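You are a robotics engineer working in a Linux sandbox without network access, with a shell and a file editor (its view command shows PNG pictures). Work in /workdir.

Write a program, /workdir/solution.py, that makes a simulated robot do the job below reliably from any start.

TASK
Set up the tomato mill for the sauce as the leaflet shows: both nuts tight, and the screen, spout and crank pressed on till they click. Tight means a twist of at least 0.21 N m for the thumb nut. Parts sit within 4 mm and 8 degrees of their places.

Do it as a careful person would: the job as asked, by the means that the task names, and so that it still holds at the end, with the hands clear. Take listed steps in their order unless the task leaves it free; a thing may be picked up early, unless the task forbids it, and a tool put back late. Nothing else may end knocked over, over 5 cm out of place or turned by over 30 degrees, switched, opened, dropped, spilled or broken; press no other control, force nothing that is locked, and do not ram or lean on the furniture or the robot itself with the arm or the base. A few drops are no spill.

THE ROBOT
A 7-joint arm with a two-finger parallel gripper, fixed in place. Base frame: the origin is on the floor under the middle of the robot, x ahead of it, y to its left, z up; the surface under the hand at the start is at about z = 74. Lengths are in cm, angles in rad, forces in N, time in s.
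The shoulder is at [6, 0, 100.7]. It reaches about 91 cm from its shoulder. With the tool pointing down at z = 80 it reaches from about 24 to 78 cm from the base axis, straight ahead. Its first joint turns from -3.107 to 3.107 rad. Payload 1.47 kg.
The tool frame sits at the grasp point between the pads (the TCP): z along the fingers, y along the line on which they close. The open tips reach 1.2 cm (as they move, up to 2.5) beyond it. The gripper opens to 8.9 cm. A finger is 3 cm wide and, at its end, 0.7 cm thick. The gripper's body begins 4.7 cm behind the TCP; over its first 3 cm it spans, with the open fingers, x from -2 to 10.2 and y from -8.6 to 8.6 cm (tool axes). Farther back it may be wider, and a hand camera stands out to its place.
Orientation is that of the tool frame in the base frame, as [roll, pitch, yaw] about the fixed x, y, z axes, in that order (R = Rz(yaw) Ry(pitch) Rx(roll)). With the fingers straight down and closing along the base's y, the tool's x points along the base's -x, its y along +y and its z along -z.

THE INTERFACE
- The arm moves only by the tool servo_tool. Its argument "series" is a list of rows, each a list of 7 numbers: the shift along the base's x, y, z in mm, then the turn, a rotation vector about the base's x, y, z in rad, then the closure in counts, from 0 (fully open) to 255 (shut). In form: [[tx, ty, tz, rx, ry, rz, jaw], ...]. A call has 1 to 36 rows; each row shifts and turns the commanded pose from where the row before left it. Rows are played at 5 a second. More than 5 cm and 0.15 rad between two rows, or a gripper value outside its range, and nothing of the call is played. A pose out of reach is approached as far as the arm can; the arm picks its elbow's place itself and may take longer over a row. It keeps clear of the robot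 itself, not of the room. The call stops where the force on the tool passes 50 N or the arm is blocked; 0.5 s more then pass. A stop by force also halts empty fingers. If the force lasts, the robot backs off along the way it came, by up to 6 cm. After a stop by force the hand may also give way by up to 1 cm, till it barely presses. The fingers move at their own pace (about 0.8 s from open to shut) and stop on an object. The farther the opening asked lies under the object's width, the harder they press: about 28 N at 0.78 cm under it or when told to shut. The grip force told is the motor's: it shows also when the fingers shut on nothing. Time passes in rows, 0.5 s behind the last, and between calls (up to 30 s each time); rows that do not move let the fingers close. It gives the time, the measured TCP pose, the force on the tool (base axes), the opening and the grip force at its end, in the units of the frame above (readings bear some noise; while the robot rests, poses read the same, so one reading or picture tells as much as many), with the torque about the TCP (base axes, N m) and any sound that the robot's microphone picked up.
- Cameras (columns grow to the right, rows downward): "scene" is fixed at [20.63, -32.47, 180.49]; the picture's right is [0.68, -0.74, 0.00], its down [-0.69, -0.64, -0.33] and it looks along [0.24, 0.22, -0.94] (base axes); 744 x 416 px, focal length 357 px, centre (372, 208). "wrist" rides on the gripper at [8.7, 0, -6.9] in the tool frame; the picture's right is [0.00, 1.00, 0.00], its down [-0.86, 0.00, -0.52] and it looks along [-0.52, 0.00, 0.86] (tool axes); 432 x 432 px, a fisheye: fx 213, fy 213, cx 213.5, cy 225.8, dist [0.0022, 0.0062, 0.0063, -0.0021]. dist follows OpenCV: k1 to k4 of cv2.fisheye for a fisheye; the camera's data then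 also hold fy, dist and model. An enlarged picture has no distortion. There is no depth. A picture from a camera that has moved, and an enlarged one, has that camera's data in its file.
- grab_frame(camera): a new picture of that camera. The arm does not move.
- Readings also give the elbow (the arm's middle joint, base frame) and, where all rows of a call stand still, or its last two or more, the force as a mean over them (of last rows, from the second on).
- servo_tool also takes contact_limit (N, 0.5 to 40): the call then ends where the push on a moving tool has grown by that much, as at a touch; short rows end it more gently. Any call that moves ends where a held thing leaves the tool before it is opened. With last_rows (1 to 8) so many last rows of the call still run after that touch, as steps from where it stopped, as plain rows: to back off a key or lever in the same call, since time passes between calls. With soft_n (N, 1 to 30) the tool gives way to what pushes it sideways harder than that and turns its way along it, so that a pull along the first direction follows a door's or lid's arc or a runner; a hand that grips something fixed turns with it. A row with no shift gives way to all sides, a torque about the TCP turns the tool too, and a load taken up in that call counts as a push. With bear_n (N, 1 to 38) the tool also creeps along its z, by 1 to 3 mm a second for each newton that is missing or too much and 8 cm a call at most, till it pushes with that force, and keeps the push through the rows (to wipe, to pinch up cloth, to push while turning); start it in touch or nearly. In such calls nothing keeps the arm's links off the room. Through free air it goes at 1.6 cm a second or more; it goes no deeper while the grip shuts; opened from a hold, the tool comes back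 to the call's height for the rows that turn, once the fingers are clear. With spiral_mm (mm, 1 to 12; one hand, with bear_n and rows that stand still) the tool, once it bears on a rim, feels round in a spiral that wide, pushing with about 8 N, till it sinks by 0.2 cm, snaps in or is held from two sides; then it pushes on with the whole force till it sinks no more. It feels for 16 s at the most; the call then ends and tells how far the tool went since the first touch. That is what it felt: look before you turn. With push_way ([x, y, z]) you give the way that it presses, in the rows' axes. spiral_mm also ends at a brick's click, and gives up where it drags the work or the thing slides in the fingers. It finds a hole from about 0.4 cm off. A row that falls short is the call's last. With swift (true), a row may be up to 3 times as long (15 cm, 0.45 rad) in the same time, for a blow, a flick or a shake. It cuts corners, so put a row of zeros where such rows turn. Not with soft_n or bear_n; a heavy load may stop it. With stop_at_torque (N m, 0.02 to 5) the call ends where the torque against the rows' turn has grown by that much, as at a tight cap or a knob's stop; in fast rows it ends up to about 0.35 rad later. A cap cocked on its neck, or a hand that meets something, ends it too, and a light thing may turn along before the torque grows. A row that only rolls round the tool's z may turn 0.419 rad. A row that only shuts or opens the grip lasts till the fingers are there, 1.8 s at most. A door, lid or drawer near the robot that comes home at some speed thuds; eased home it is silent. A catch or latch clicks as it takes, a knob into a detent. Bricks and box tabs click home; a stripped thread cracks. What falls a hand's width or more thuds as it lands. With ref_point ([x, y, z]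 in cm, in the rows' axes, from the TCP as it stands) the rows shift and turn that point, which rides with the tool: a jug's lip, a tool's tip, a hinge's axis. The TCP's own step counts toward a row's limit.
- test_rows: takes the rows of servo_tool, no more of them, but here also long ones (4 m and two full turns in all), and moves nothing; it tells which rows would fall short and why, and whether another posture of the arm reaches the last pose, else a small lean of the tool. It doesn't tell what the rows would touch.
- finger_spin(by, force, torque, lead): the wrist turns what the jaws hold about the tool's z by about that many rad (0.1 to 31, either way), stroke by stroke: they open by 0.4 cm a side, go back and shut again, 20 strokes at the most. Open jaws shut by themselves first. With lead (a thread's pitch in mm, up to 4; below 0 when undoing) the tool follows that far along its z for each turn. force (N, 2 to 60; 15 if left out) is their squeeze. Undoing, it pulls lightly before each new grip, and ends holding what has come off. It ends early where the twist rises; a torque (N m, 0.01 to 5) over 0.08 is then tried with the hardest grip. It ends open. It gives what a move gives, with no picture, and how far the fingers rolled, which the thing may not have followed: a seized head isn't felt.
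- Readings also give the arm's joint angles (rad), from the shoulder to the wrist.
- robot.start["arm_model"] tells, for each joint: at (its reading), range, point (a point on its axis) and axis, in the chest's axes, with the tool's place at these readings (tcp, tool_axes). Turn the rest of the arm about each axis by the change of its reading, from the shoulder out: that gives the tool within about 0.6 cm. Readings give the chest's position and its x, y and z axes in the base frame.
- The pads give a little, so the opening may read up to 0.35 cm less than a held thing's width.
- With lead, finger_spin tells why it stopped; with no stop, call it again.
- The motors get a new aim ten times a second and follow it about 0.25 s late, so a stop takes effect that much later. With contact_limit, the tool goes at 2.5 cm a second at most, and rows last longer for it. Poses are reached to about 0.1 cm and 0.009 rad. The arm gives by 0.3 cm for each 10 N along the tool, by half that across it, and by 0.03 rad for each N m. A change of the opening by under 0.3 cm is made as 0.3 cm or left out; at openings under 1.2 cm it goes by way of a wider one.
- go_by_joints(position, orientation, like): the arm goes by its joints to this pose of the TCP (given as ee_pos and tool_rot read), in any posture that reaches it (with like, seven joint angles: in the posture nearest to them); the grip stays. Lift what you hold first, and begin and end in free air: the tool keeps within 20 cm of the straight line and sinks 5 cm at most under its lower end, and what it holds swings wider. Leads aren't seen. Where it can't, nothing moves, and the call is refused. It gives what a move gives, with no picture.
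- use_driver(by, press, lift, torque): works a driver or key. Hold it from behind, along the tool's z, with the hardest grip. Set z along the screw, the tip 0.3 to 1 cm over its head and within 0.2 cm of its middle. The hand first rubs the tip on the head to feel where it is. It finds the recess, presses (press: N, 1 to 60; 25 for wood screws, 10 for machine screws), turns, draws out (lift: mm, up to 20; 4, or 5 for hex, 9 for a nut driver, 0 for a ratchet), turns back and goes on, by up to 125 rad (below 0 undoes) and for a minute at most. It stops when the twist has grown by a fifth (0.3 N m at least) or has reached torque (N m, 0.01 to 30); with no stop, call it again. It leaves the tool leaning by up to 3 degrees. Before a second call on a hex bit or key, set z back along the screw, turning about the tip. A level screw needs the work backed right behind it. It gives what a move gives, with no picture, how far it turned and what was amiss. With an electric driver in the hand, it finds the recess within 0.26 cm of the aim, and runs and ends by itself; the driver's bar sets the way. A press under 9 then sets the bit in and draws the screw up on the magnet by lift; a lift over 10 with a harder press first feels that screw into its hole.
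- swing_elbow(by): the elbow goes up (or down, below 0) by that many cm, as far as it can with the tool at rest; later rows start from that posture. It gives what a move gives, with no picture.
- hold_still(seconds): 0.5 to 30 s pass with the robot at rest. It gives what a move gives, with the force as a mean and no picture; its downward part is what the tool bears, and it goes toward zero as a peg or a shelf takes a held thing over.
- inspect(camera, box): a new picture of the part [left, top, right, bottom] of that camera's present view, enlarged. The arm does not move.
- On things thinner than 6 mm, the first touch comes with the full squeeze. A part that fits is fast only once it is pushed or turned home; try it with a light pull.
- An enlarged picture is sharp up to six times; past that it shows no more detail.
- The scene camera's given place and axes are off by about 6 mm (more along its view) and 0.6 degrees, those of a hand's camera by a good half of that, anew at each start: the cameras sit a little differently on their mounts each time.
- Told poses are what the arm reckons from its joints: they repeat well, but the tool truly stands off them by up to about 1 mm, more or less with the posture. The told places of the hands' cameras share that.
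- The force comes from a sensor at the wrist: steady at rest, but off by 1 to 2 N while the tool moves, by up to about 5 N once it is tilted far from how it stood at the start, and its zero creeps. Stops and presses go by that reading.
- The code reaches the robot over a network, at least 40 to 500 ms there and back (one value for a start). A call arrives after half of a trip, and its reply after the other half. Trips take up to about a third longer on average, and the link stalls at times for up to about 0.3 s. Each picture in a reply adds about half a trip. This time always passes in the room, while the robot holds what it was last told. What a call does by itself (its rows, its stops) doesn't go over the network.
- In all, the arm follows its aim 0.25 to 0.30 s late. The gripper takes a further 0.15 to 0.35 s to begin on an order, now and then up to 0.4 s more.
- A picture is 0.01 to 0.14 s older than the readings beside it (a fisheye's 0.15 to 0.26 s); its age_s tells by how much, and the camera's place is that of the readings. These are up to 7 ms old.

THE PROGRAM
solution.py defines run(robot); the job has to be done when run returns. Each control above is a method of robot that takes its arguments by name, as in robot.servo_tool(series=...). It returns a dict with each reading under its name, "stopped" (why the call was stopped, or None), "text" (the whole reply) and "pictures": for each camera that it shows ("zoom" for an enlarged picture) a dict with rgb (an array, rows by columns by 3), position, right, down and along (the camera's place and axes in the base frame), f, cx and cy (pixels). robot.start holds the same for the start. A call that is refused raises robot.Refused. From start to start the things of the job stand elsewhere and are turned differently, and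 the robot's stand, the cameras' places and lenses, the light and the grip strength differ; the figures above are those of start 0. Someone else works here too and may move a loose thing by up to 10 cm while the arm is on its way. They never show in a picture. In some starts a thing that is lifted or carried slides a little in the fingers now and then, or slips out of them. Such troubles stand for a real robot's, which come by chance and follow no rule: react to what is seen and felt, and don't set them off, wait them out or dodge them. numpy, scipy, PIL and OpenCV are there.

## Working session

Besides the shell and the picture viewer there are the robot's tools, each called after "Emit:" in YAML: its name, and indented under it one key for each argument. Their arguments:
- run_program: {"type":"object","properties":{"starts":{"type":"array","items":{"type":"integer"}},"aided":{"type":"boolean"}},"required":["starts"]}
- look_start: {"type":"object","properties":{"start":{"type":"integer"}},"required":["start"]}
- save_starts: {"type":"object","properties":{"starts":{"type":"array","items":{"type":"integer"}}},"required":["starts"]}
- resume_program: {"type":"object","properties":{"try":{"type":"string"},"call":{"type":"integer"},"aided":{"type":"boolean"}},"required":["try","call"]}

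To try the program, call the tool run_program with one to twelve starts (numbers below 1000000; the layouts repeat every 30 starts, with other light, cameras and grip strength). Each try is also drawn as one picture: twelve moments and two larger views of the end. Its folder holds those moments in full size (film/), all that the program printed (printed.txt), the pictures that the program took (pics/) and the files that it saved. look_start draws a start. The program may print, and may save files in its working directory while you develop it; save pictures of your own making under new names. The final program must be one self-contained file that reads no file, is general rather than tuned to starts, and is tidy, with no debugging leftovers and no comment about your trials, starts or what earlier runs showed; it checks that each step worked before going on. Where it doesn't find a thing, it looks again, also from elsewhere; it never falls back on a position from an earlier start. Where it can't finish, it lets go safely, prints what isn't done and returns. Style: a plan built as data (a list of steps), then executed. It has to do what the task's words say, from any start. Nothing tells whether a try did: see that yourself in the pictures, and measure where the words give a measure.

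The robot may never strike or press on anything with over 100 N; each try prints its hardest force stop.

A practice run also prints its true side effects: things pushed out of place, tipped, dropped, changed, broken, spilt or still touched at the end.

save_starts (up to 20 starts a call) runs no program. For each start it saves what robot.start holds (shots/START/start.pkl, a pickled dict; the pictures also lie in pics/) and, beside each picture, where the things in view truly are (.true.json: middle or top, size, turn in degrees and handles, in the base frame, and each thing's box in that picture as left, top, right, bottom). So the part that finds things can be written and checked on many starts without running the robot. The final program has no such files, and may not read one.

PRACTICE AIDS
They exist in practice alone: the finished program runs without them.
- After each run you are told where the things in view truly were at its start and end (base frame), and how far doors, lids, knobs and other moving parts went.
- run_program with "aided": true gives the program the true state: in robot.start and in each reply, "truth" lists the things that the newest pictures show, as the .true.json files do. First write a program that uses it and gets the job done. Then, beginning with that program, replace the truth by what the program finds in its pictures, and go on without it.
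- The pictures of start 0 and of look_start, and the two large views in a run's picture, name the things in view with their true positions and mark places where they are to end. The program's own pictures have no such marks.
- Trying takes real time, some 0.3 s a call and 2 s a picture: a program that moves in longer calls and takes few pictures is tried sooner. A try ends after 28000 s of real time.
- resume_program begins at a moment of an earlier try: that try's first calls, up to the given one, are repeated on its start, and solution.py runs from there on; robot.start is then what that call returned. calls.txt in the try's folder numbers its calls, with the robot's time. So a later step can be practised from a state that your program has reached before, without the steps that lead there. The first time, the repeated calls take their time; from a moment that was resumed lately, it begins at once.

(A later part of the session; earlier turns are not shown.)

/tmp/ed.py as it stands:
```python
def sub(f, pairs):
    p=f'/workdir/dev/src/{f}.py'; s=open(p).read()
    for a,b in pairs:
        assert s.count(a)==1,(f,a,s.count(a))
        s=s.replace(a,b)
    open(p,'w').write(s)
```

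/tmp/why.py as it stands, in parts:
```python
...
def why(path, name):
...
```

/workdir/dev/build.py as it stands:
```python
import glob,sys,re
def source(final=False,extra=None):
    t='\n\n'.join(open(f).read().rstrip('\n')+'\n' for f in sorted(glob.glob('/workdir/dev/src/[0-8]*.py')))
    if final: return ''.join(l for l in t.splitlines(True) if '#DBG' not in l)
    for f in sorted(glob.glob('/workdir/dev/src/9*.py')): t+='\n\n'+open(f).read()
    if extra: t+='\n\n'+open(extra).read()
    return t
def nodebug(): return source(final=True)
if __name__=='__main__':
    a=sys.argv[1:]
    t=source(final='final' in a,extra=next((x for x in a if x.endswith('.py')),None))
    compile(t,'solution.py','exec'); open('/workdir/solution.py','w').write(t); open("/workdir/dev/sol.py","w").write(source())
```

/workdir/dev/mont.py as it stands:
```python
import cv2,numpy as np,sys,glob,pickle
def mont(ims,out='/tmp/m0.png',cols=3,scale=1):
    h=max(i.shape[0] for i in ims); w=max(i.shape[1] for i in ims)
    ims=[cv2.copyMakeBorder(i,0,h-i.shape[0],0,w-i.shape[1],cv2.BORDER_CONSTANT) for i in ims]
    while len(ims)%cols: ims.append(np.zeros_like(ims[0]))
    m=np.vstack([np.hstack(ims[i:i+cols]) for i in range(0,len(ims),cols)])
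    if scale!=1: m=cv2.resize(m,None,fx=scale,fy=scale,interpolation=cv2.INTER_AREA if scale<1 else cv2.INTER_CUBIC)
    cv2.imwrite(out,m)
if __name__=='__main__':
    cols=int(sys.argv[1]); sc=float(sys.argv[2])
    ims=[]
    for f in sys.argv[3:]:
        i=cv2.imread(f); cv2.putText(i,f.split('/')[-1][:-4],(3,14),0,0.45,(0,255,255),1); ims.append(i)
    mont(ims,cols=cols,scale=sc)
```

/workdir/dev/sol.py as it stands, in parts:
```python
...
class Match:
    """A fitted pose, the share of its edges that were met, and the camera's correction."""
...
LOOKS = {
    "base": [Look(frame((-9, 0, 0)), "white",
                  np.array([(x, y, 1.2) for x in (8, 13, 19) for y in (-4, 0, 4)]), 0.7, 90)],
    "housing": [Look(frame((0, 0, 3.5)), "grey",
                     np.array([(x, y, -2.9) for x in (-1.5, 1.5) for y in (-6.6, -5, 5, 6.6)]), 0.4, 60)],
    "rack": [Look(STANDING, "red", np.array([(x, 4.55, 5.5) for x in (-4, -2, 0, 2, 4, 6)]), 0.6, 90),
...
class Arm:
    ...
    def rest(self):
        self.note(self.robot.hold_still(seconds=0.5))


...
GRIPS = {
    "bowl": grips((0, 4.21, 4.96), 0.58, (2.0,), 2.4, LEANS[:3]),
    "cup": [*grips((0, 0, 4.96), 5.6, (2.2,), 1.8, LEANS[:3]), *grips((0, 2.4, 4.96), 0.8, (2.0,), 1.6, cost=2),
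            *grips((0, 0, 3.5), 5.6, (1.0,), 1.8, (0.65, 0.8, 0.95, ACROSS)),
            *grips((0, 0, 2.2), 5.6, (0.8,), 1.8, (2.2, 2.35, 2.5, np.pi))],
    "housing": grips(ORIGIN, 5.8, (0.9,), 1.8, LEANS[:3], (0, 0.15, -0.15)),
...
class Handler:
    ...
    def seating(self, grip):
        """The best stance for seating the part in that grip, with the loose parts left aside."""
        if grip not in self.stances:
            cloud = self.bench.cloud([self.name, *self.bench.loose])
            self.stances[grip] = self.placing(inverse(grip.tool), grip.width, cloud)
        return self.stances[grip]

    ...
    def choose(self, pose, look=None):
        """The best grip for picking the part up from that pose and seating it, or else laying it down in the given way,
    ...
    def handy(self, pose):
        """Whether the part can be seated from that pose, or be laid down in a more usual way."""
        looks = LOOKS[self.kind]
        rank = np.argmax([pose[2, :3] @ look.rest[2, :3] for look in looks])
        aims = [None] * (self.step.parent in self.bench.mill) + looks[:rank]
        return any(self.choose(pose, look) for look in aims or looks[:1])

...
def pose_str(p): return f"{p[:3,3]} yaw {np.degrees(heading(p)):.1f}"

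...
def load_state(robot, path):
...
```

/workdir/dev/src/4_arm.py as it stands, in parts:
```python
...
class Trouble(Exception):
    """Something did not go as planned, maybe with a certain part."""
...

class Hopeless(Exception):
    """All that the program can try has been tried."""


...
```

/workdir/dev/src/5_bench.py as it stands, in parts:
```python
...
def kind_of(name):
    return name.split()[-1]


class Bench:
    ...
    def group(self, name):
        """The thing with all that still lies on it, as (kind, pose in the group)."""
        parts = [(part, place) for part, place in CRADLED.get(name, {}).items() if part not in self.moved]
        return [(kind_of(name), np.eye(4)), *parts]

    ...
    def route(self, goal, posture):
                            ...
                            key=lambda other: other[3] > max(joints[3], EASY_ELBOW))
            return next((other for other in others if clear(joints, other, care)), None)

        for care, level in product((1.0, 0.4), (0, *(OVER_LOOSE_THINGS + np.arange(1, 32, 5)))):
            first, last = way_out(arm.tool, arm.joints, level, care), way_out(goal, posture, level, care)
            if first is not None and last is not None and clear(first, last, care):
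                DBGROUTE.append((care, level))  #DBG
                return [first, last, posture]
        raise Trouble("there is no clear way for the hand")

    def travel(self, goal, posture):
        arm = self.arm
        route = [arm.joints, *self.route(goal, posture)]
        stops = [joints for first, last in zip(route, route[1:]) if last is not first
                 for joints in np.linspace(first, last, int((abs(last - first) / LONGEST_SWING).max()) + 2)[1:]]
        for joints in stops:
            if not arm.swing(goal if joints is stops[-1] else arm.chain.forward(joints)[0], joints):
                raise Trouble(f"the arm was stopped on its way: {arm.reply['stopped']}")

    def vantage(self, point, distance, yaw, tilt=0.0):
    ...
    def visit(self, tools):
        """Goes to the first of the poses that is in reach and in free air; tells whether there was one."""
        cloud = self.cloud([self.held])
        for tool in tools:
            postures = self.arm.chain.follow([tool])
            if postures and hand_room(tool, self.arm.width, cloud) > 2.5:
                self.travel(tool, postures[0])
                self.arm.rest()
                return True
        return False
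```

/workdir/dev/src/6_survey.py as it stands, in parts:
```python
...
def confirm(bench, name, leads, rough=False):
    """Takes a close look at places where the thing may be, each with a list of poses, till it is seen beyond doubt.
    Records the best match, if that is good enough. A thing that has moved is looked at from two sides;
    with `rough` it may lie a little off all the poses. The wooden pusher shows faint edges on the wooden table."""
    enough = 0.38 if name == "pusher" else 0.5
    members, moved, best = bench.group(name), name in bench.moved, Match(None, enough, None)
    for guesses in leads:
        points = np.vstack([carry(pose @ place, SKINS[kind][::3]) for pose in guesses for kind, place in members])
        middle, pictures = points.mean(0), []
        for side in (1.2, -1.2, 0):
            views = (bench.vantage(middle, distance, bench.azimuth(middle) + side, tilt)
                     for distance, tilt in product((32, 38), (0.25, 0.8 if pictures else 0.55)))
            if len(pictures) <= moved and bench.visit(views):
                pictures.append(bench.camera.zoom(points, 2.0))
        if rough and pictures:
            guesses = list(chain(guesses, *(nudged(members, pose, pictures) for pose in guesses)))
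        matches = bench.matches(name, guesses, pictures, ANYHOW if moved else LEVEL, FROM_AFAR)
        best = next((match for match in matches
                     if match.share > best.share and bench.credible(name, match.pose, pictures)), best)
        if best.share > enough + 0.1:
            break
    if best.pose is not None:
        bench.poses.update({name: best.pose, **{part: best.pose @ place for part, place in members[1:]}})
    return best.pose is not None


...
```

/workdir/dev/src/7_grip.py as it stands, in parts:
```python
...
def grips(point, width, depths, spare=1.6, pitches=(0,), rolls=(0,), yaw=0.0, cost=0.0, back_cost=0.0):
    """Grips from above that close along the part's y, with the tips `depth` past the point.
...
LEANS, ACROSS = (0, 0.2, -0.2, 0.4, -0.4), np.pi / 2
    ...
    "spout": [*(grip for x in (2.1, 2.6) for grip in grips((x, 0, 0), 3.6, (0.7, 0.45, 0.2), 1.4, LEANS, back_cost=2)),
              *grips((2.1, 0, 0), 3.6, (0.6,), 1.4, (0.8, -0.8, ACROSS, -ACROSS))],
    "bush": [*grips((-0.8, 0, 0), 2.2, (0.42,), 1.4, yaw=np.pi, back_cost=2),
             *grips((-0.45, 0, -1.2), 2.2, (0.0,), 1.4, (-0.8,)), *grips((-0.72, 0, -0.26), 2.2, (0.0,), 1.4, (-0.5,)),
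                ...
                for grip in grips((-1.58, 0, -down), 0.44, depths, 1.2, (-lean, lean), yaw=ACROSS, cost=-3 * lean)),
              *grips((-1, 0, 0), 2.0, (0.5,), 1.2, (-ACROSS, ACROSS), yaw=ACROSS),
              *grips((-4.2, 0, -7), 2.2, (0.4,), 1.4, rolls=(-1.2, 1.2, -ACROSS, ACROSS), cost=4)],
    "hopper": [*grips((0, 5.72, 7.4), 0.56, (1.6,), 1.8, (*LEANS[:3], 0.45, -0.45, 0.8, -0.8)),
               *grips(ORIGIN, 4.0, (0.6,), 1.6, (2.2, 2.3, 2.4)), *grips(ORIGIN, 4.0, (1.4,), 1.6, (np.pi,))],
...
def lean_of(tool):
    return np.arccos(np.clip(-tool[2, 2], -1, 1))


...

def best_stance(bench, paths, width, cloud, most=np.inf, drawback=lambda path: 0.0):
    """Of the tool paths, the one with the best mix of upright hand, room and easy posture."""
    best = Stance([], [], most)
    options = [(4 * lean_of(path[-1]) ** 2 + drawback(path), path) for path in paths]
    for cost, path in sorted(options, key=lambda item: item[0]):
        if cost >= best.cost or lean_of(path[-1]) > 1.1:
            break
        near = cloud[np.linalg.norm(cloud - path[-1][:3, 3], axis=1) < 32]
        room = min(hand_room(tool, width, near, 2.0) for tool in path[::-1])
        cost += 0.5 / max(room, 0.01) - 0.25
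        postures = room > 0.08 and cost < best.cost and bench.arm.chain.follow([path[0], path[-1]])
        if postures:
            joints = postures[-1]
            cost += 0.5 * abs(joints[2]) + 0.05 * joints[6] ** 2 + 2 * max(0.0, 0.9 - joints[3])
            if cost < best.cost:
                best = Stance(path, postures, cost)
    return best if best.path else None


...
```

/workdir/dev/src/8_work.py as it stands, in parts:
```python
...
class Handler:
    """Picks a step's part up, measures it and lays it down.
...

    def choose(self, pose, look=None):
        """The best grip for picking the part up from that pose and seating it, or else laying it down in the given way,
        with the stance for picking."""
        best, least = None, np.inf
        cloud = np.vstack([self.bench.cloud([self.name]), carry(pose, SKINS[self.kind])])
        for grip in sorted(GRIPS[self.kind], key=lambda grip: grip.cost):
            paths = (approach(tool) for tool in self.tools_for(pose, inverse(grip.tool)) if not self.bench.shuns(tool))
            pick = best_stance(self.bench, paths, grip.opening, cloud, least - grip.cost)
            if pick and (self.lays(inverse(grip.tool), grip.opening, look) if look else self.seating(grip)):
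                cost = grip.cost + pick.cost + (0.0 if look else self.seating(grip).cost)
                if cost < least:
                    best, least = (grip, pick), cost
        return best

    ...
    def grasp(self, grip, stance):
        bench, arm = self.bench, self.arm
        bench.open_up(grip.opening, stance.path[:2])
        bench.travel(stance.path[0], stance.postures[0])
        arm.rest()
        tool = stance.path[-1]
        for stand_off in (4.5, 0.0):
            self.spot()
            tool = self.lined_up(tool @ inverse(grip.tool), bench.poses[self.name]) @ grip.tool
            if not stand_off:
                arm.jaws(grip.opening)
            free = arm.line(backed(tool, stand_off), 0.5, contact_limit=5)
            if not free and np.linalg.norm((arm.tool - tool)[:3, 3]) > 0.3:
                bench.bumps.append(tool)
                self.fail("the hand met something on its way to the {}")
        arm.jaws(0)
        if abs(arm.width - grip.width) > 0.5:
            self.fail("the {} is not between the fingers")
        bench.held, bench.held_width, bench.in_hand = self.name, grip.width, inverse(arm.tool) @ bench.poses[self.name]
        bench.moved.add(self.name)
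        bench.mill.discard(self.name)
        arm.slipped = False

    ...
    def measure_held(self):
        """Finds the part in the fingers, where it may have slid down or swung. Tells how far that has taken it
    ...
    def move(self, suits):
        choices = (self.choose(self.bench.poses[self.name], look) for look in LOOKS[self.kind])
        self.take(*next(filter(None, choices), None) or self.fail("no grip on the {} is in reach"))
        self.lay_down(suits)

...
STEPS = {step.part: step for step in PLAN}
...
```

View /workdir/runs/060_start1017/film.png

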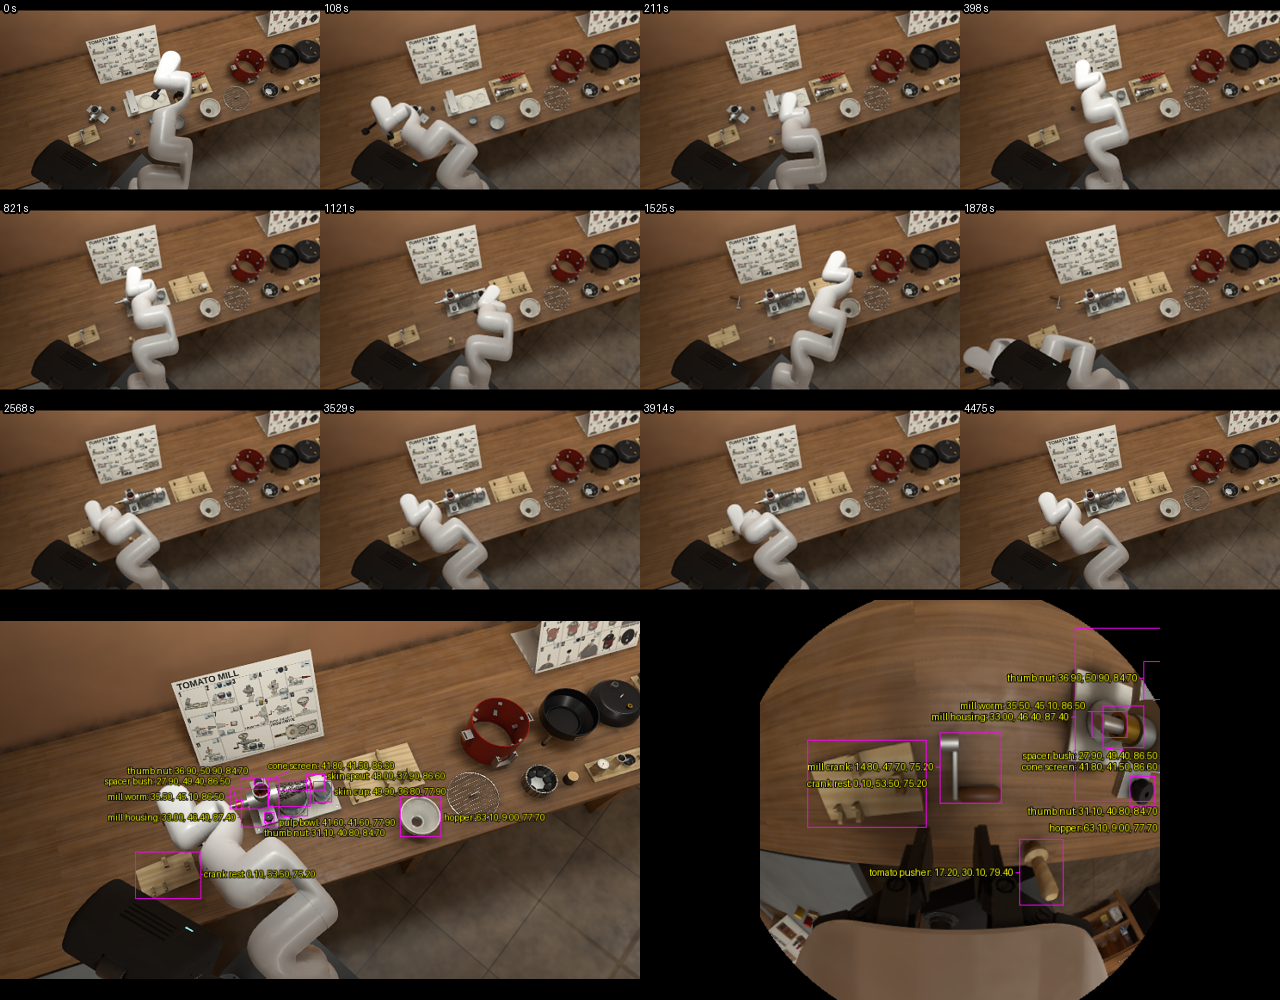

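```bash
cd /workdir/dev; sed -n '/#1104 /,/#1213 /p' ../runs/060_start1017/log.txt | sed 's/ T \[[^]]*\]//; s/the commanded pose.*//; s/stops so far.*//' | grep -E "fit|PARK|TRUTH|state|TROUB" | cut -c1-170; echo; sed -n '/DROPPED crank/,$p' ../runs/060_start1015/log.txt | sed 's/ T \[[^]]*\]//; s/the commanded pose.*//; s/stops so far.*//' | grep -E "fit|PARK|TRUTH|state|TROUB|DROP" | cut -c1-170 | head -40; cat /tmp/why.py
```

```text
TROUBLE the way for the crank cannot be cleared
== state t1106 at call 1106
 fit184 crank share 0.21 [26.28 51.26 88.76] yaw -19.1 moved [-1.1   0.68  2.32] [-3.5   5.11 10.67]  n3 first 0.18
 fit185 crank share 0.43 [13.06 52.58 75.27] yaw 150.0 moved [0.11 0.04 0.07] [ 1.26 -9.86  0.13]  n2 first 0.43
 fit186 crank share 0.62 [13.15 52.53 75.15] yaw 150.1 moved [ 0.05 -0.21 -0.04] [-0.32 -3.32  0.1 ]  n6 first 0.62
 fit187 crank share 0.59 [13.13 52.53 75.18] yaw 150.1 moved [0.01 0.01 0.04] [1.8  0.68 0.06]  n1 first 0.59
 fit188 crank share 0.55 [13.2  52.56 75.18] yaw 150.1 moved [-0.05 -0.06 -0.01] [-0.17  0.41 -0.01]  n1 first 0.55
 fit189 crank share 0.65 [13.17 52.48 86.98] yaw 150.3 moved [-0.04  0.11  0.02] [-0.39  0.98 -0.3 ]  n14 first 0.64
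TRUTH crank err [-0.04  0.   -0.11] tilt 90 c [14.8, 47.6, 87.0]
PARKED crank [13.16 52.53 75.2 ] yaw 150.0
 fit190 crank share 0.77 [13.21 52.6  75.16] yaw 149.9 moved [-0.03  0.02 -0.04] [-0.13 -0.   -0.12]  n1 first 0.77
 fit191 crank share 0.74 [13.19 52.61 75.15] yaw 150.1 moved [ 0.02 -0.   -0.01] [0.05 0.08 0.2 ]  n1 first 0.74
 fit192 crank share 0.65 [13.18 52.54 87.18] yaw 150.8 moved [ 0.05  0.01 -0.04] [-0.2  -0.26 -0.67]  n14 first 0.65
TRUTH crank err [ 0.01 -0.02 -0.04] tilt 90 c [14.8, 47.7, 87.2]
PARKED crank [13.16 52.53 75.2 ] yaw 150.0
 fit193 crank share 0.76 [13.18 52.55 75.15] yaw 150.0 moved [-0.03  0.02 -0.05] [-0.29 -0.01 -0.04]  n1 first 0.76
 fit194 crank share 0.73 [13.15 52.57 75.17] yaw 150.1 moved [ 0.03 -0.    0.01] [0.27 0.   0.19]  n1 first 0.73
 fit195 crank share 0.62 [13.05 52.51 87.15] yaw 150.7 moved [ 0.01  0.02 -0.01] [-0.36 -0.33 -0.56]  n14 first 0.61
TRUTH crank err [-0.02 -0.05  0.03] tilt 90 c [14.7, 47.7, 87.1]
PARKED crank [13.16 52.53 75.2 ] yaw 150.0
 fit196 crank share 0.76 [13.11 52.49 75.15] yaw 150.0 moved [-0.01  0.02 -0.05] [-0.22  0.03 -0.04]  n1 first 0.76
 fit197 crank share 0.73 [13.12 52.53 75.12] yaw 150.1 moved [ 0.01 -0.04 -0.03] [-0.08 -0.11  0.18]  n1 first 0.73
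 fit198 crank share 0.61 [13.27 52.5  87.2 ] yaw 150.5 moved [ 0.02  0.03 -0.06] [ 0.08 -0.46 -0.49]  n14 first 0.60
TRUTH crank err [-0.02  0.03 -0.01] tilt 90 c [14.9, 47.6, 87.2]
PARKED crank [13.16 52.53 75.2 ] yaw 150.0

import sys
exec(open('/workdir/dev/sol.py').read())
np.set_printoptions(precision=2, suppress=True, linewidth=200)
def why(path, name):
    b = load_state(None, path); h = Handler(b, STEPS[name]); pose = b.poses[name]
    print('##', path, name, pose[:3,3], 'up in part', pose[2,:3], 'lowest', carry(pose, SKINS[h.kind])[:,2].min()-TABLE, 'dist', apart(pose[:3,3], b.arm.chain.shoulder))
    cloud = np.vstack([b.cloud([name]), carry(pose, SKINS[h.kind])])
    for i, grip in enumerate(GRIPS[h.kind]):
        res = []
        for tool in h.tools_for(pose, inverse(grip.tool)):
            if lean_of(tool) < 1.1:
                path_ = approach(tool)
                rooms = {n: min(hand_room(t, grip.opening, carry(p, SKINS[kind_of(n)]), 2.0) for t in path_) for n, p in b.poses.items() if apart(p[:3,3], pose[:3,3]) < 35}
                rooms['table'] = min(hand_room(t, grip.opening, np.empty((0,3)), 2.0) for t in path_) - 1e-6
                n = min(rooms, key=rooms.get)
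                res.append((round(rooms[n],2), n, round(lean_of(tool),2), b.arm.chain.follow([path_[0], path_[-1]]) is not None))
        if res: print(i, max(res), [h.lays(inverse(grip.tool), grip.opening, l) for l in LOOKS[h.kind]])
    return b, h
if __name__ == '__main__':
    for a in sys.argv[1:]:
        r, s, n = a.split(':'); why(f'/workdir/runs/{r}/state_t{s}.pkl', n)
```

```bash
cd /workdir/dev; cat > /tmp/a.py <<'E'
exec(open('/tmp/why.py').read().split("if __name__")[0])
import time
b,h=why('/workdir/runs/060_start1017/state_t1106.pkl','crank')
pose=b.poses['crank']
print(h.choose(pose), h.handy(pose))
looks=LOOKS['crank']
print([pose[2,:3]@l.rest[2,:3] for l in looks])
for l in looks: 
    c=h.choose(pose,l); print(c and GRIPS['crank'].index(c[0]))
print([bool(h.seating(g)) for g in GRIPS['crank']])
E
python3 /tmp/a.py; ./tr 060_start1015 2 200 | head -40
```

```text
## /workdir/runs/060_start1017/state_t1106.pkl crank [13.18 52.56 75.2 ] up in part [0.   1.   0.01] lowest 0.0006851979530182462 dist 53.045891059782335
2 (np.float64(-0.23), 'table', np.float64(0.51), True) [False, False, True]
3 (np.float64(-0.23), 'table', np.float64(0.51), True) [False, False, True]
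6 (np.float64(0.3), 'table', np.float64(0.51), True) [False, False, True]
7 (np.float64(0.3), 'table', np.float64(0.51), True) [False, False, True]
10 (np.float64(-0.34), 'table', np.float64(0.64), False) [False, False, True]
11 (np.float64(-0.34), 'table', np.float64(0.64), False) [False, False, True]
14 (np.float64(0.22), 'table', np.float64(0.64), False) [False, False, True]
15 (np.float64(0.22), 'table', np.float64(0.64), False) [False, False, True]
18 (np.float64(-0.43), 'table', np.float64(0.77), False) [False, False, False]
19 (np.float64(-0.76), 'table', np.float64(0.77), False) [False, True, False]
22 (np.float64(0.14), 'table', np.float64(0.77), False) [False, False, True]
23 (np.float64(-0.19), 'table', np.float64(0.77), False) [False, True, True]
26 (np.float64(0.6), 'table', np.float64(0.0), True) [False, False, True]
27 (np.float64(0.6), 'table', np.float64(0.0), True) [False, False, True]
30 (np.float64(0.45), 'table', np.float64(0.24), True) [False, False, True]
31 (np.float64(0.45), 'table', np.float64(0.24), True) [False, False, True]
34 (np.float64(0.6), 'crank', np.float64(0.01), True) [False, False, True]
35 (np.float64(0.6), 'crank', np.float64(0.01), True) [False, False, True]
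36 (np.float64(-0.1), 'table', np.float64(0.36), True) [False, False, True]
37 (np.float64(-0.1), 'table', np.float64(0.36), True) [False, False, True]
40 (np.float64(0.7), 'crank', np.float64(0.01), True) [False, False, True]
41 (np.float64(0.7), 'crank', np.float64(0.01), True) [False, False, True]
None False
[np.float64(-0.9995621693797633), np.float64(-0.22330489694294), np.float64(0.9999999999999999)]
None
None
27
[True, True, False, False, True, True, False, False, True, True, False, False, True, True, False, False, True, True, False, False, True, True, False, False, False, False, False, False, False, False, False, False, False, False, False, False, False, False, False, False, False, False, False, False]
  #103 hold_ t223 r715  {'seconds': 2} [26.86 34.62 84.25] F [-0.4 -0.3 -0.1] w 0.000 21.400  mean force: [-0.44, -0.33, -0.05]
DROPPED cup -0.350 [26.73 34.57 79.25] [([27.9, 34.4, 76.5], 0)]
TROUBLE the cup has slipped out of the fingers
  #157 hold_ t309 r793  {'seconds': 2} [21.61 65.16 93.87] F [-0.5  0.1  0.1] w 0.000 22.700  mean force: [-0.53, 0.05, 0.2]
DROPPED housing 0.350 [21.62 65.19 92.63] [([20.0, 64.3, 78.3], 90)]
TROUBLE the housing has slipped out of the fingers
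  #460 hold_ t981 r1467  {'seconds': 2} [ 7.17 56.96 86.68] F [ 0.2 -0.5 -0.7] w 0.000 22.600  mean force: [0.18, -0.57, -0.62]
DROPPED bush 0.190 [ 7.86 56.82 84.6 ] [([6.4, 57.6, 75.5], 180)]
TROUBLE the bush has slipped out of the fingers
  #540 servo t1120 r1595 [0.74 1.3  5.81] {'contact_limit': 15} [ 8.53 49.69 83.17] F [ 0.2  0.  -1.4] w 0.690 28.300  
  #541 go_by t1122 r1597   [ 8.5  49.71 96.36] F [ 0.5  0.  -0.7] w 0.000 22.100 [1.35 0.5  0.11 1.36 0.14 1.74 0.39] heard: thud | stopped: the held thing left the tool; 
TROUBLE the arm was stopped on its way: the held thing left the tool; 
  #741 servo t1690 r4154 [ 0.03 -0.04  4.  ]  [ 5.66 46.52 81.26] F [ 0.   0.6 -0.7] w 1.730 0.000  
  #742 servo t1691 r4154 [ 0.03 -0.04  4.  ]  [ 5.76 46.51 85.25] F [ 0.1  0.6 -0.9] w 1.730 0.000  
TROUBLE the way for the crank cannot be cleared
  #773 servo t1740 r4191 [0. 0. 0.]  [ 5.75 46.63 77.18] F [ 0.1  0.6 -0.7] w 0.710 28.000  mean force: [-0.05, 0.53, -0.72]
  #774 servo t1742 r4193 [0.03 0.   6.  ] {'contact_limit': 15} [ 5.79 46.69 81.4 ] F [-0.2  0.4 -0.8] w 0.000 22.800  stopped in row 10: the held thing left the tool; 
TROUBLE the crank has slipped out of the fingers
  #885 servo t2065 r5031 [ 0.04 -0.03  4.  ]  [ 5.7  46.57 81.04] F [-1.   0.5 -0.7] w 1.730 0.100  
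  #886 servo t2067 r5032 [ 0.04 -0.03  4.  ]  [ 5.75 46.55 85.01] F [-0.8  0.8 -1. ] w 1.730 0.000  
TROUBLE the way for the crank cannot be cleared
  #979 servo t2355 r5582 [ 0.04 -0.02  4.  ]  [ 5.68 46.51 81.09] F [-0.5  0.4 -0.3] w 1.730 0.000  
  #980 servo t2356 r5582 [ 0.04 -0.02  4.  ]  [ 5.73 46.52 85.06] F [-0.7  0.8 -0.6] w 1.730 0.000  
TROUBLE the way for the crank cannot be cleared
  #1073 servo t2645 r6339 [ 0.05 -0.03  4.  ]  [ 5.67 46.55 81.16] F [-0.3  0.6 -0.4] w 1.730 0.100  
  #1074 servo t2646 r6340 [ 0.05 -0.03  4.  ]  [ 5.72 46.54 85.14] F [-0.7  0.5 -0.3] w 1.730 0.000  
TROUBLE the way for the crank cannot be cleared
  #1167 servo t2936 r7069 [ 0.03 -0.03  4.  ]  [ 5.67 46.41 81.16] F [ 0.2  0.7 -0.6] w 1.730 0.100  
  #1168 servo t2937 r7070 [ 0.03 -0.03  4.  ]  [ 5.73 46.4  85.19] F [ 0.1  1.1 -0.2] w 1.730 0.200  
TROUBLE the way for the crank cannot be cleared
  #1279 servo t3262 r7795 [ 0.05 -0.04  4.  ]  [ 5.66 46.5  80.98] F [-0.6  0.7  0.4] w 1.730 0.100  
  #1280 servo t3263 r7795 [ 0.05 -0.04  4.  ]  [ 5.73 46.62 85.01] F [-0.3  0.8  0.3] w 1.730 0.100  
TROUBLE the way for the crank cannot be cleared
  #1311 servo t3313 r7828 [0. 0. 0.]  [ 5.51 46.67 77.19] F [-0.6  0.6  0.3] w 0.710 28.000  mean force: [-0.55, 0.69, 0.28]
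  #1312 servo t3315 r7829 [ 0.03 -0.01  6.  ] {'contact_limit': 15} [ 5.53 46.63 80.18] F [-0.2  0.9  0. ] w 0.000 22.400  stopped in row 7: the held thing left the tool; 
TROUBLE the crank has slipped out of the fingers
  #1405 servo t3607 r8527 [ 0.02 -0.02  4.  ]  [ 5.58 46.56 81.  ] F [-0.1  0.8  0.7] w 1.730 0.100  
  #1406 servo t3608 r8527 [ 0.02 -0.02  4.  ]  [ 5.58 46.54 85.  ] F [-0.1  0.9  0.7] w 1.730 0.000  
TROUBLE the way for the crank cannot be cleared
```

```bash
cd /workdir/runs; ls | wc -l; for d in 04[5-9]* 05* 060*; do grep -E "^ fit[0-9]+ (nut|bush|spout|cup) share.* n[0-9]{2,} first" $d/log.txt 2>/dev/null | awk -v d=$d '$4>=0.47{print d,$2,$4,$5,$6,$7,$8,$(NF-2)}' | grep -v "n1[4-9]$" | grep -vE "n(12|21|42|63)$"; done | head -120
```

```text
140
045_start32 bush 0.82 [32.96 26.8 76.95] yaw n13
051_start1000 nut 0.86 [46.64 7.96 74.01] yaw n78
051_start1000 nut 0.64 [47.1 7.22 75.39] yaw n13
051_start1000 nut 0.64 [46.67 7.44 76. ] n13
051_start1000 nut 0.78 [ 36.19 -15.19 73.95] n13
051_start1000 nut 0.64 [46.67 7.58 76.16] yaw n13
051_start1000 nut 0.65 [46.56 7.47 75.52] yaw n13
051_start1000 nut 0.56 [46.7 7.48 76.37] yaw n13
051_start1000 nut 0.72 [ 67.26 -17.31 75.99] n78
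051_start1001 nut 0.71 [42. 32.53 73.97] yaw n78
051_start1001 nut 0.47 [46.3 46.59 75.24] yaw n52
051_start1001 nut 0.78 [55.81 55.06 75.82] yaw n78
051_start1001 nut 0.86 [55.76 55.1 75.93] yaw n13
051_start1001 nut 0.87 [55.77 55.12 75.91] yaw n13
051_start1001 nut 0.86 [55.8 55.1 75.93] yaw n13
051_start1001 nut 0.87 [55.74 55.14 75.88] yaw n13
051_start1001 nut 0.87 [55.76 55.13 75.93] yaw n13
051_start1001 nut 0.87 [55.79 55.09 75.94] yaw n13
051_start1002 cup 0.57 [49.05 25.87 78.84] yaw n26
051_start1002 cup 0.93 [42.28 36.53 73.14] yaw n39
051_start1002 nut 0.50 [42.52 22.97 74.62] yaw n78
051_start1003 nut 0.77 [46.98 40.87 75.26] yaw n78
051_start1003 spout 0.62 [ 70.05 -29.67 79.08] n13
051_start1004 bush 0.78 [30.71 48.61 75.15] yaw n65
051_start1004 bush 0.81 [30.69 48.68 75.26] yaw n13
051_start1004 bush 0.75 [30.71 48.61 75.25] yaw n13
051_start1004 bush 0.58 [30.97 48.3 74.4 ] n13
051_start1004 bush 0.66 [30.74 48.54 74.99] yaw n13
051_start1004 bush 0.57 [31.03 48.16 73.93] yaw n13
051_start1004 bush 0.62 [31.13 47.98 73.33] yaw n13
051_start1005 cup 0.61 [30.72 32.6 76.62] yaw n78
051_start1005 cup 0.55 [30.7 32.59 76.46] yaw n13
051_start1005 cup 0.59 [30.69 32.61 76.58] yaw n13
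051_start1005 nut 0.76 [13.74 42.02 74.05] yaw n78
051_start1005 nut 0.74 [14.92 35.71 74.11] yaw n13
051_start1005 cup 0.60 [30.7 32.61 76.53] yaw n13
051_start1005 cup 0.55 [30.71 32.61 76.55] yaw n13
051_start1005 cup 0.59 [30.69 32.6 76.54] yaw n13
051_start1005 cup 0.58 [30.69 32.6 76.54] yaw n13
051_start1007 cup 0.70 [50.9 40.77 77.39] yaw n65
051_start1007 cup 0.86 [41.98 31.88 74.07] yaw n13
051_start1007 nut 0.79 [35. 35.8 75.25] yaw n78
051_start1008 cup 0.58 [46.33 33.58 74.79] yaw n26
051_start1008 cup 0.63 [50.51 18.16 74.53] yaw n13
051_start1008 cup 0.63 [40.44 16.73 73.97] yaw n26
051_start1009 nut 0.77 [23.64 41.27 75.17] yaw n65
051_start1009 nut 0.76 [23.64 41.28 75.11] yaw n13
051_start1009 nut 0.79 [23.65 41.28 75.14] yaw n13
051_start1009 nut 0.78 [16.88 40.9 73.87] yaw n13
051_start1009 nut 0.80 [23.62 41.29 75.23] yaw n13
051_start1009 nut 0.77 [23.65 41.27 75.21] yaw n13
051_start1009 nut 0.77 [23.67 41.29 75.16] yaw n13
051_start1009 nut 0.76 [23.66 41.32 75.21] yaw n13
051_start1010 cup 0.87 [42.92 36.12 74.1 ] n13
051_start1010 nut 0.78 [28.81 30.98 74.02] yaw n13
051_start1010 nut 0.97 [33.06 70.15 74.09] yaw n13
051_start1011 nut 0.71 [43.46 26.2 75.24] yaw n78
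051_start1011 nut 0.72 [43.48 26.23 75.26] yaw n13
051_start1011 bush 0.89 [39.49 29.07 76.97] yaw n13
052_start1009 nut 0.78 [23.66 41.29 75.29] yaw n78
055_start1005 cup 0.56 [30.69 32.59 76.64] yaw n78
055_start1005 cup 0.60 [30.7 32.6 76.67] yaw n13
055_start1005 cup 0.60 [30.68 32.62 76.59] yaw n13
055_start1005 nut 0.75 [13.76 42.03 73.99] yaw n78
055_start1005 nut 0.71 [14.89 35.68 74.04] yaw n13
055_start1005 cup 0.59 [30.67 32.61 76.59] yaw n13
055_start1005 cup 0.57 [30.13 32.85 76.72] yaw n13
057_start1000 nut 0.57 [46.54 7.35 75.31] yaw n78
057_start1000 nut 0.74 [ 67.28 -17.32 75.99] n78
058_start1004 bush 0.58 [30.89 48.37 74.86] yaw n65
058_start1004 bush 0.59 [30.86 48.42 75.03] yaw n13
058_start1004 bush 0.81 [30.69 48.57 75.05] yaw n13
058_start1004 bush 0.57 [31.02 48.24 74.24] yaw n13
058_start1004 bush 0.78 [30.66 48.62 75.27] yaw n13
059_start1001 nut 0.51 [43.32 47.24 76.19] yaw n52
059_start1001 nut 0.74 [55.79 55.09 76.07] yaw n78
060_start1012 nut 0.47 [52.94 9.91 78.78] yaw n78
060_start1012 nut 0.78 [68.55 28.25 74.56] yaw n78
060_start1012 nut 0.80 [68.56 28.27 74.67] yaw n13
060_start1012 nut 0.73 [68.55 28.25 74.61] yaw n13
060_start1012 nut 0.77 [38.72 14.13 73.98] yaw n13
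060_start1012 nut 0.80 [68.57 28.28 74.59] yaw n13
060_start1012 nut 0.78 [68.55 28.27 74.6 ] n13
060_start1012 nut 0.80 [68.55 28.28 74.65] yaw n13
060_start1012 nut 0.76 [68.54 28.27 74.61] yaw n13
060_start1012 nut 0.80 [68.53 28.24 74.59] yaw n13
060_start1012 nut 0.71 [38.71 14.11 73.95] yaw n13
060_start1012 nut 0.69 [68.53 28.26 74.51] yaw n13
060_start1012 nut 0.77 [68.54 28.26 74.58] yaw n13
060_start1012 nut 0.79 [68.53 28.27 74.65] yaw n13
060_start1013 nut 0.77 [15.64 41.17 73.41] yaw n39
060_start1013 nut 0.74 [34.94 39.88 75.94] yaw n52
060_start1014 nut 0.75 [21.34 40.27 74.01] yaw n13
060_start1014 spout 0.63 [75.42 17.82 79.18] yaw n13
060_start1015 cup 0.64 [27.92 34.39 74.04] yaw n13
060_start1015 bush 0.85 [ 6.34 57.63 75.55] n65
060_start1016 nut 0.61 [55.13 25.45 74.33] yaw n26
060_start1016 nut 0.47 [72.39 21.46 76.68] yaw n26
060_start1016 nut 0.80 [77.82 19.05 79.08] yaw n52
060_start1016 nut 0.55 [55.69 26.01 74.36] yaw n26
060_start1016 nut 0.64 [72.66 22.3 79.02] yaw n39
060_start1016 nut 0.55 [64.49 26.98 74.69] yaw n13
060_start1016 nut 0.48 [63.14 24.15 74.3 ] n13
060_start1016 nut 0.61 [55.29 25.79 75.46] yaw n26
060_start1016 nut 0.77 [70.2 22.68 77.04] yaw n13
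060_start1016 nut 0.53 [55.95 30.25 74.22] yaw n26
060_start1016 nut 0.81 [77.74 19.06 79.1 ] n39
060_start1016 nut 0.70 [10.08 60.45 73.96] yaw n13
060_start1016 nut 0.74 [55.32 26.2 73.5 ] n26
060_start1016 nut 0.64 [70.39 22.42 77.59] yaw n26
060_start1016 nut 0.48 [73.7 21.2 76.17] yaw n26
060_start1016 nut 0.72 [78.82 19.52 76.22] yaw n39
060_start1016 nut 0.91 [55.13 26.28 73.42] yaw n26
060_start1016 nut 0.78 [78.52 20.12 78.62] yaw n26
060_start1016 nut 0.68 [55.35 25.92 73.41] yaw n26
060_start1016 nut 0.64 [74.3 21.15 78.9 ] n39
060_start1016 nut 0.55 [73.61 22.42 78.84] yaw n13
060_start1016 nut 0.63 [71.12 22.2 79.37] yaw n13
060_start1016 nut 0.74 [10.04 60.43 73.96] yaw n13
060_start1016 nut 0.58 [71.38 22.12 79.55] yaw n13
```

```bash
cd /workdir/dev; for r in 1012 1023 1022; do grep -E "^TROUBLE|DROPPED|== state t" ../runs/060_start$r/log.txt | cut -c1-140 | head -16; echo; done
```

```text
DROPPED far nut 0.750 [58.04 14.3  99.27] [([38.8, 14.2, 75.0], 0), ([68.5, 29.1, 75.2], 55)]
TROUBLE the far nut has slipped out of the fingers
== state t157 at call 157
TROUBLE no grip on the far nut is in reach
== state t195 at call 195
TROUBLE no grip on the far nut is in reach
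== state t207 at call 207
TROUBLE no grip on the far nut is in reach
== state t245 at call 245
TROUBLE no grip on the far nut is in reach
== state t257 at call 257
TROUBLE no grip on the far nut is in reach
== state t269 at call 269
TROUBLE no grip on the far nut is in reach
== state t281 at call 281
TROUBLE no grip on the far nut is in reach

DROPPED bowl 0.630 [48.38 31.82 89.11] [([54.4, 31.1, 78.4], 0)]
TROUBLE the bowl has slipped out of the fingers
== state t80 at call 80
DROPPED cup -0.320 [34.   19.56 79.34] [([32.2, 24.7, 76.8], 74)]
TROUBLE the cup has slipped out of the fingers
== state t140 at call 140
TROUBLE the cup does not go in
== state t228 at call 228
DROPPED spout 0.610 [65.36 33.67 91.26] [([61.2, 29.6, 75.8], 90)]
TROUBLE the spout has slipped out of the fingers
== state t525 at call 525
TROUBLE no grip on the spout is in reach
== state t541 at call 541
TROUBLE no grip on the spout is in reach
== state t560 at call 560
TROUBLE no grip on the spout is in reach

TROUBLE the cup is not where it was
== state t105 at call 105
DROPPED cup 0.820 [57.41 -6.92 87.85] [([55.9, -12.7, 77.4], 22)]
TROUBLE the cup has slipped out of the fingers
== state t144 at call 144
DROPPED housing 0.770 [54.4  17.75 93.  ] [([56.9, 22.0, 78.5], 67)]
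TROUBLE the housing has slipped out of the fingers
== state t213 at call 213
TROUBLE no grip on the housing is in reach
== state t260 at call 260
TROUBLE no grip on the housing is in reach
== state t279 at call 279
TROUBLE no grip on the housing is in reach
== state t392 at call 392
TROUBLE no grip on the housing is in reach
== state t411 at call 411
```

```bash
cd /workdir/dev; python3 /tmp/why.py 060_start1012:195:"far nut" 060_start1023:541:spout 060_start1022:260:housing 2>&1 | sed 's/np.float64//g' | awk 'NR<200' | cut -c1-200 | awk '/^##/{print;n=0;next} n<22{print;n++}'; python3 mont.py 1 0.9 ../runs/060_start1012/trouble194.jpg ../runs/060_start1023/trouble540.jpg ../runs/060_start1022/trouble259.jpg
```

```text
## /workdir/runs/060_start1012/state_t195.pkl far nut [68.55 28.25 74.56] up in part [-0.82  0.02  0.57] lowest -0.08982988749633591 dist 68.64506964614348
0 ((-0.44), 'table', (0.96), False) [True, False, False]
1 ((-0.44), 'table', (0.96), False) [True, False, False]
2 ((-0.59), 'leaflet', (0.76), False) [True, False, False]
3 ((-0.87), 'table', (0.76), False) [True, False, False]
4 ((-0.87), 'table', (0.76), False) [True, False, False]
5 ((-0.59), 'leaflet', (0.76), False) [True, False, False]
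6 ((-0.76), 'leaflet', (0.56), False) [True, False, False]
7 ((-0.76), 'leaflet', (0.56), False) [True, False, False]
8 ((-0.76), 'leaflet', (0.56), False) [True, False, False]
9 ((-0.76), 'leaflet', (0.56), False) [True, False, False]
10 ((-0.35), 'leaflet', (0.96), False) [True, False, False]
11 ((-0.35), 'leaflet', (0.96), False) [True, False, False]
12 ((-0.46), 'leaflet', (0.76), False) [True, False, False]
13 ((-0.47), 'table', (0.76), False) [True, False, False]
14 ((-0.47), 'table', (0.76), False) [True, False, False]
15 ((-0.46), 'leaflet', (0.76), False) [True, False, False]
16 ((-0.45), 'table', (0.58), False) [True, False, False]
17 ((-0.45), 'table', (0.58), False) [True, False, False]
18 ((-0.45), 'table', (0.58), False) [True, False, False]
19 ((-0.45), 'table', (0.58), False) [True, False, False]
20 ((0.02), 'leaflet', (0.42), True) [False, True, False]
21 ((0.02), 'leaflet', (0.42), True) [True, True, False]
## /workdir/runs/060_start1023/state_t541.pkl spout [59.94 28.01 75.68] up in part [ 0.01 -0.    1.  ] lowest -0.1208692878667108 dist 60.7763755333581
0 ((-0.01), 'rack', (0.3), True) [True, False, False]
1 ((-0.01), 'rack', (0.3), True) [True, False, False]
2 ((0.01), 'cup', (0.27), False) [True, False, False]
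3 ((0.01), 'cup', (0.27), False) [True, False, False]
4 ((-0.2), 'cup', (0.37), True) [True, False, False]
5 ((-0.2), 'cup', (0.37), True) [True, False, False]
6 ((-0.11), 'base', (0.4), False) [True, False, False]
7 ((-0.11), 'base', (0.4), False) [True, False, False]
8 ((-0.36), 'cup', (0.5), True) [True, False, False]
9 ((-0.36), 'cup', (0.5), True) [True, False, False]
10 ((-0.01), 'rack', (0.3), True) [True, False, False]
11 ((-0.01), 'rack', (0.3), True) [True, False, False]
12 ((0.01), 'cup', (0.27), False) [True, False, False]
13 ((0.01), 'cup', (0.27), False) [True, False, False]
14 ((-0.11), 'table', (0.45), True) [True, False, False]
15 ((-0.11), 'table', (0.45), True) [True, False, False]
16 ((0.0), 'base', (0.4), False) [True, False, False]
17 ((0.0), 'base', (0.4), False) [True, False, False]
18 ((-0.28), 'cup', (0.5), True) [True, False, False]
19 ((-0.28), 'cup', (0.5), True) [True, False, False]
20 ((-0.01), 'rack', (0.3), True) [True, False, False]
21 ((-0.01), 'rack', (0.3), True) [True, False, False]
## /workdir/runs/060_start1022/state_t260.pkl housing [57.14 20.78 78.16] up in part [ 0.39 -0.    0.92] lowest -0.2259869924593687 dist 55.197881313688036
0 ((-1.49), 'pusher', (0.4), True) [True]
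1 ((-1.49), 'pusher', (0.4), True) [True]
2 ((-1.38), 'pusher', (0.43), True) [True]
3 ((-1.38), 'pusher', (0.43), True) [True]
4 ((-1.64), 'pusher', (0.43), True) [True]
5 ((-1.64), 'pusher', (0.43), True) [True]
6 ((-0.6), 'pusher', (0.2), True) [True]
7 ((-0.6), 'pusher', (0.2), True) [True]
8 ((-0.59), 'pusher', (0.25), True) [True]
9 ((-0.59), 'pusher', (0.25), True) [True]
10 ((-0.65), 'pusher', (0.25), True) [True]
11 ((-0.65), 'pusher', (0.25), True) [True]
12 ((-1.93), 'pusher', (0.6), True) [True]
13 ((-1.93), 'pusher', (0.6), True) [True]
14 ((-1.88), 'pusher', (0.62), True) [True]
15 ((-1.88), 'pusher', (0.62), True) [True]
16 ((-1.99), 'pusher', (0.62), True) [True]
17 ((-1.99), 'pusher', (0.62), True) [True]
```

View /tmp/m0.png

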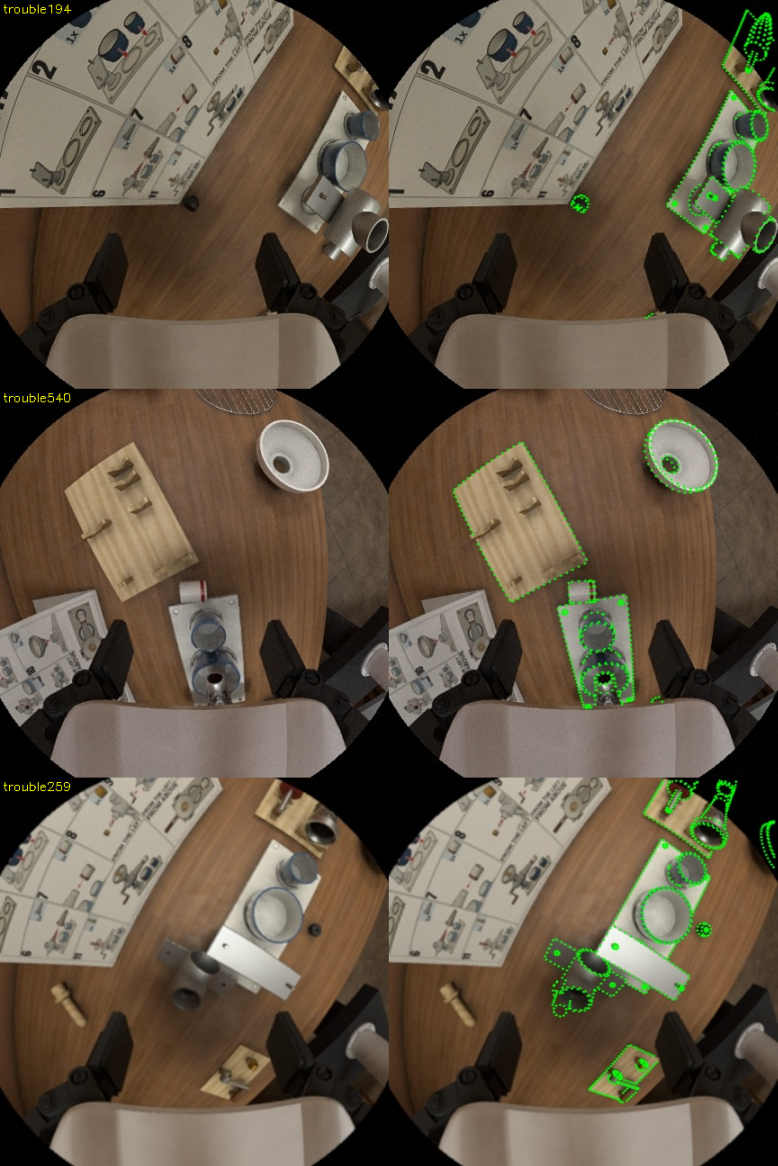

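```bash
cd /workdir/dev; cp -r src src_060; cat /tmp/ed.py; cat > /tmp/e.py <<'E'
exec(open('/tmp/ed.py').read())
sub('src/4_arm.py', [('''class Hopeless(Exception):''', '''class NoWay(Trouble):
    """The arm cannot get to a pose, though it has met nothing."""


class Hopeless(Exception):''')])
sub('src/5_bench.py', [('raise Trouble("there is no clear way for the hand")', 'raise NoWay("there is no clear way for the hand")'),
('''                raise Trouble(f"the arm was stopped on its way: {arm.reply['stopped']}")
''', '''                why = arm.reply["stopped"]
                raise (NoWay if "robot's body" in why else Trouble)(f"the arm was stopped on its way: {why}")
'''),
('''                self.travel(tool, postures[0])
                self.arm.rest()
                return True
''', '''                with suppress(NoWay):
                    self.travel(tool, postures[0])
                    self.arm.rest()
                    return True
''')])
sub('src/6_survey.py', [('''    with `rough` it may lie a little off all the poses. The wooden pusher shows faint edges on the wooden table."""
    enough = 0.38 if name == "pusher" else 0.5
    members, moved, best = bench.group(name), name in bench.moved, Match(None, enough, None)
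''', '''    with `rough` it may lie a little off all the poses. The wooden pusher shows faint edges on the wooden table,
    while a stray nut is easily mixed up with other small, dark shapes."""
    members, moved = bench.group(name), name in bench.moved
    enough = {"pusher": 0.38, "nut": 0.6 if moved else 0.5}.get(kind_of(name), 0.5)
    best = Match(None, enough, None)
''')])
sub('src/7_grip.py', [('''              *grips((2.1, 0, 0), 3.6, (0.6,), 1.4, (0.8, -0.8, ACROSS, -ACROSS))],
''', '''              *grips((2.1, 0, 0), 3.6, (0.6,), 1.4, (0.8, -0.8, ACROSS, -ACROSS)),
              *grips((2.1, 0, 0), 4.2, (0.4, -0.3), 1.4, yaw=ACROSS, cost=8)],
'''),
('''              *grips((-1, 0, 0), 2.0, (0.5,), 1.2, (-ACROSS, ACROSS), yaw=ACROSS),
''', '''              *grips((-1, 0, 0), 2.0, (0.5,), 1.2, (-ACROSS, ACROSS), yaw=ACROSS),
              *grips((-1, 0, 0), 2.0, (0.0,), 1.2, (-0.79, 0.79), yaw=ACROSS),
'''),
('''def best_stance(bench, paths, width, cloud, most=np.inf, drawback=lambda path: 0.0):
    """Of the tool paths, the one with the best mix of upright hand, room and easy posture."""
''', '''def best_stance(bench, paths, width, cloud, most=np.inf, drawback=lambda path: 0.0, graze=0.0):
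    """Of the tool paths, the one with the best mix of upright hand, room and easy posture.
    The hand may lack room by `graze`."""
'''),
('''for tool in path[::-1])
''', '''for tool in path[::-1]) + graze
''')])
sub('src/8_work.py', [('def choose(self, pose, look=None):', 'def choose(self, pose, look=None, graze=0.0):'),
('pick = best_stance(self.bench, paths, grip.opening, cloud, least - grip.cost)', 'pick = best_stance(self.bench, paths, grip.opening, cloud, least - grip.cost, graze=graze)'),
('''        choices = (self.choose(self.bench.poses[self.name], look) for look in LOOKS[self.kind])
''', '''        """Takes the part to a free place; from a tight spot, with a grip that may brush what lies beside it."""
        choices = (self.choose(self.bench.poses[self.name], look, graze)
                   for graze, look in product((0.0, 0.3), LOOKS[self.kind]))
'''),
('''            bench.travel(stance.path[0], stance.postures[0])
            arm.rest()
            self.measure_held()
''', '''            try:
                bench.travel(stance.path[0], stance.postures[0])
            except NoWay:
                continue
            arm.rest()
            self.measure_held()
''')])
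E
python3 /tmp/e.py; python3 build.py; cat > /tmp/a.py <<'E'
exec(open('/tmp/why.py').read().split("if __name__")[0])
import time
for r,s,n in (('060_start1017',1106,'crank'),('060_start1015',744,'crank'),('060_start1012',195,'far nut'),('060_start1023',541,'spout')):
    b = load_state(None, f'/workdir/runs/{r}/state_t{s}.pkl'); h = Handler(b, STEPS[n]); pose=b.poses[n]
    t=time.time(); print(r,n,pose_str(pose),pose[2,:3],h.handy(pose))
    for g in (0,0.3):
        for l in LOOKS[h.kind]:
            c=h.choose(pose,l,g); print('  ',g,c and (GRIPS[h.kind].index(c[0]), round(c[1].cost,1), round(lean_of(c[1].path[-1]),2)))
    print(time.time()-t)
E
ls ../runs/060_start1015/state_t*; python3 /tmp/a.py
```

```text
def sub(f, pairs):
    p=f'/workdir/dev/src/{f}.py'; s=open(p).read()
    for a,b in pairs:
        assert s.count(a)==1,(f,a,s.count(a))
        s=s.replace(a,b)
    open(p,'w').write(s)
../runs/060_start1015/state_t106.pkl
../runs/060_start1015/state_t1076.pkl
../runs/060_start1015/state_t1170.pkl
../runs/060_start1015/state_t1282.pkl
../runs/060_start1015/state_t1314.pkl
../runs/060_start1015/state_t1408.pkl
../runs/060_start1015/state_t160.pkl
../runs/060_start1015/state_t463.pkl
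../runs/060_start1015/state_t543.pkl
../runs/060_start1015/state_t744.pkl
../runs/060_start1015/state_t776.pkl
../runs/060_start1015/state_t888.pkl
../runs/060_start1015/state_t982.pkl
060_start1017 crank [13.18 52.56 75.2 ] yaw 150.0 [0.   1.   0.01] FalseTraceback (most recent call last):
  File "/tmp/e.py", line 2, in <module>
    sub('src/4_arm.py', [('''class Hopeless(Exception):''', '''class NoWay(Trouble):
    ~~~^^^^^^^^^^^^^^^^^^^^^^^^^^^^^^^^^^^^^^^^^^^^^^^^^^^^^^^^^^^^^^^^^^^^^^^^^^^^^
        """The arm cannot get to a pose, though it has met nothing."""
        ^^^^^^^^^^^^^^^^^^^^^^^^^^^^^^^^^^^^^^^^^^^^^^^^^^^^^^^^^^^^^^
    
    
    
    
    class Hopeless(Exception):''')])
    ^^^^^^^^^^^^^^^^^^^^^^^^^^^^^^^^
  File "<string>", line 2, in sub
FileNotFoundError: [Errno 2] No such file or directory: '/workdir/dev/src/src/4_arm.py.py'
Traceback (most recent call last):
  File "/tmp/a.py", line 8, in <module>
    c=h.choose(pose,l,g); print('  ',g,c and (GRIPS[h.kind].index(c[0]), round(c[1].cost,1), round(lean_of(c[1].path[-1]),2)))
TypeError: Handler.choose() takes from 2 to 3 positional arguments but 4 were given
```

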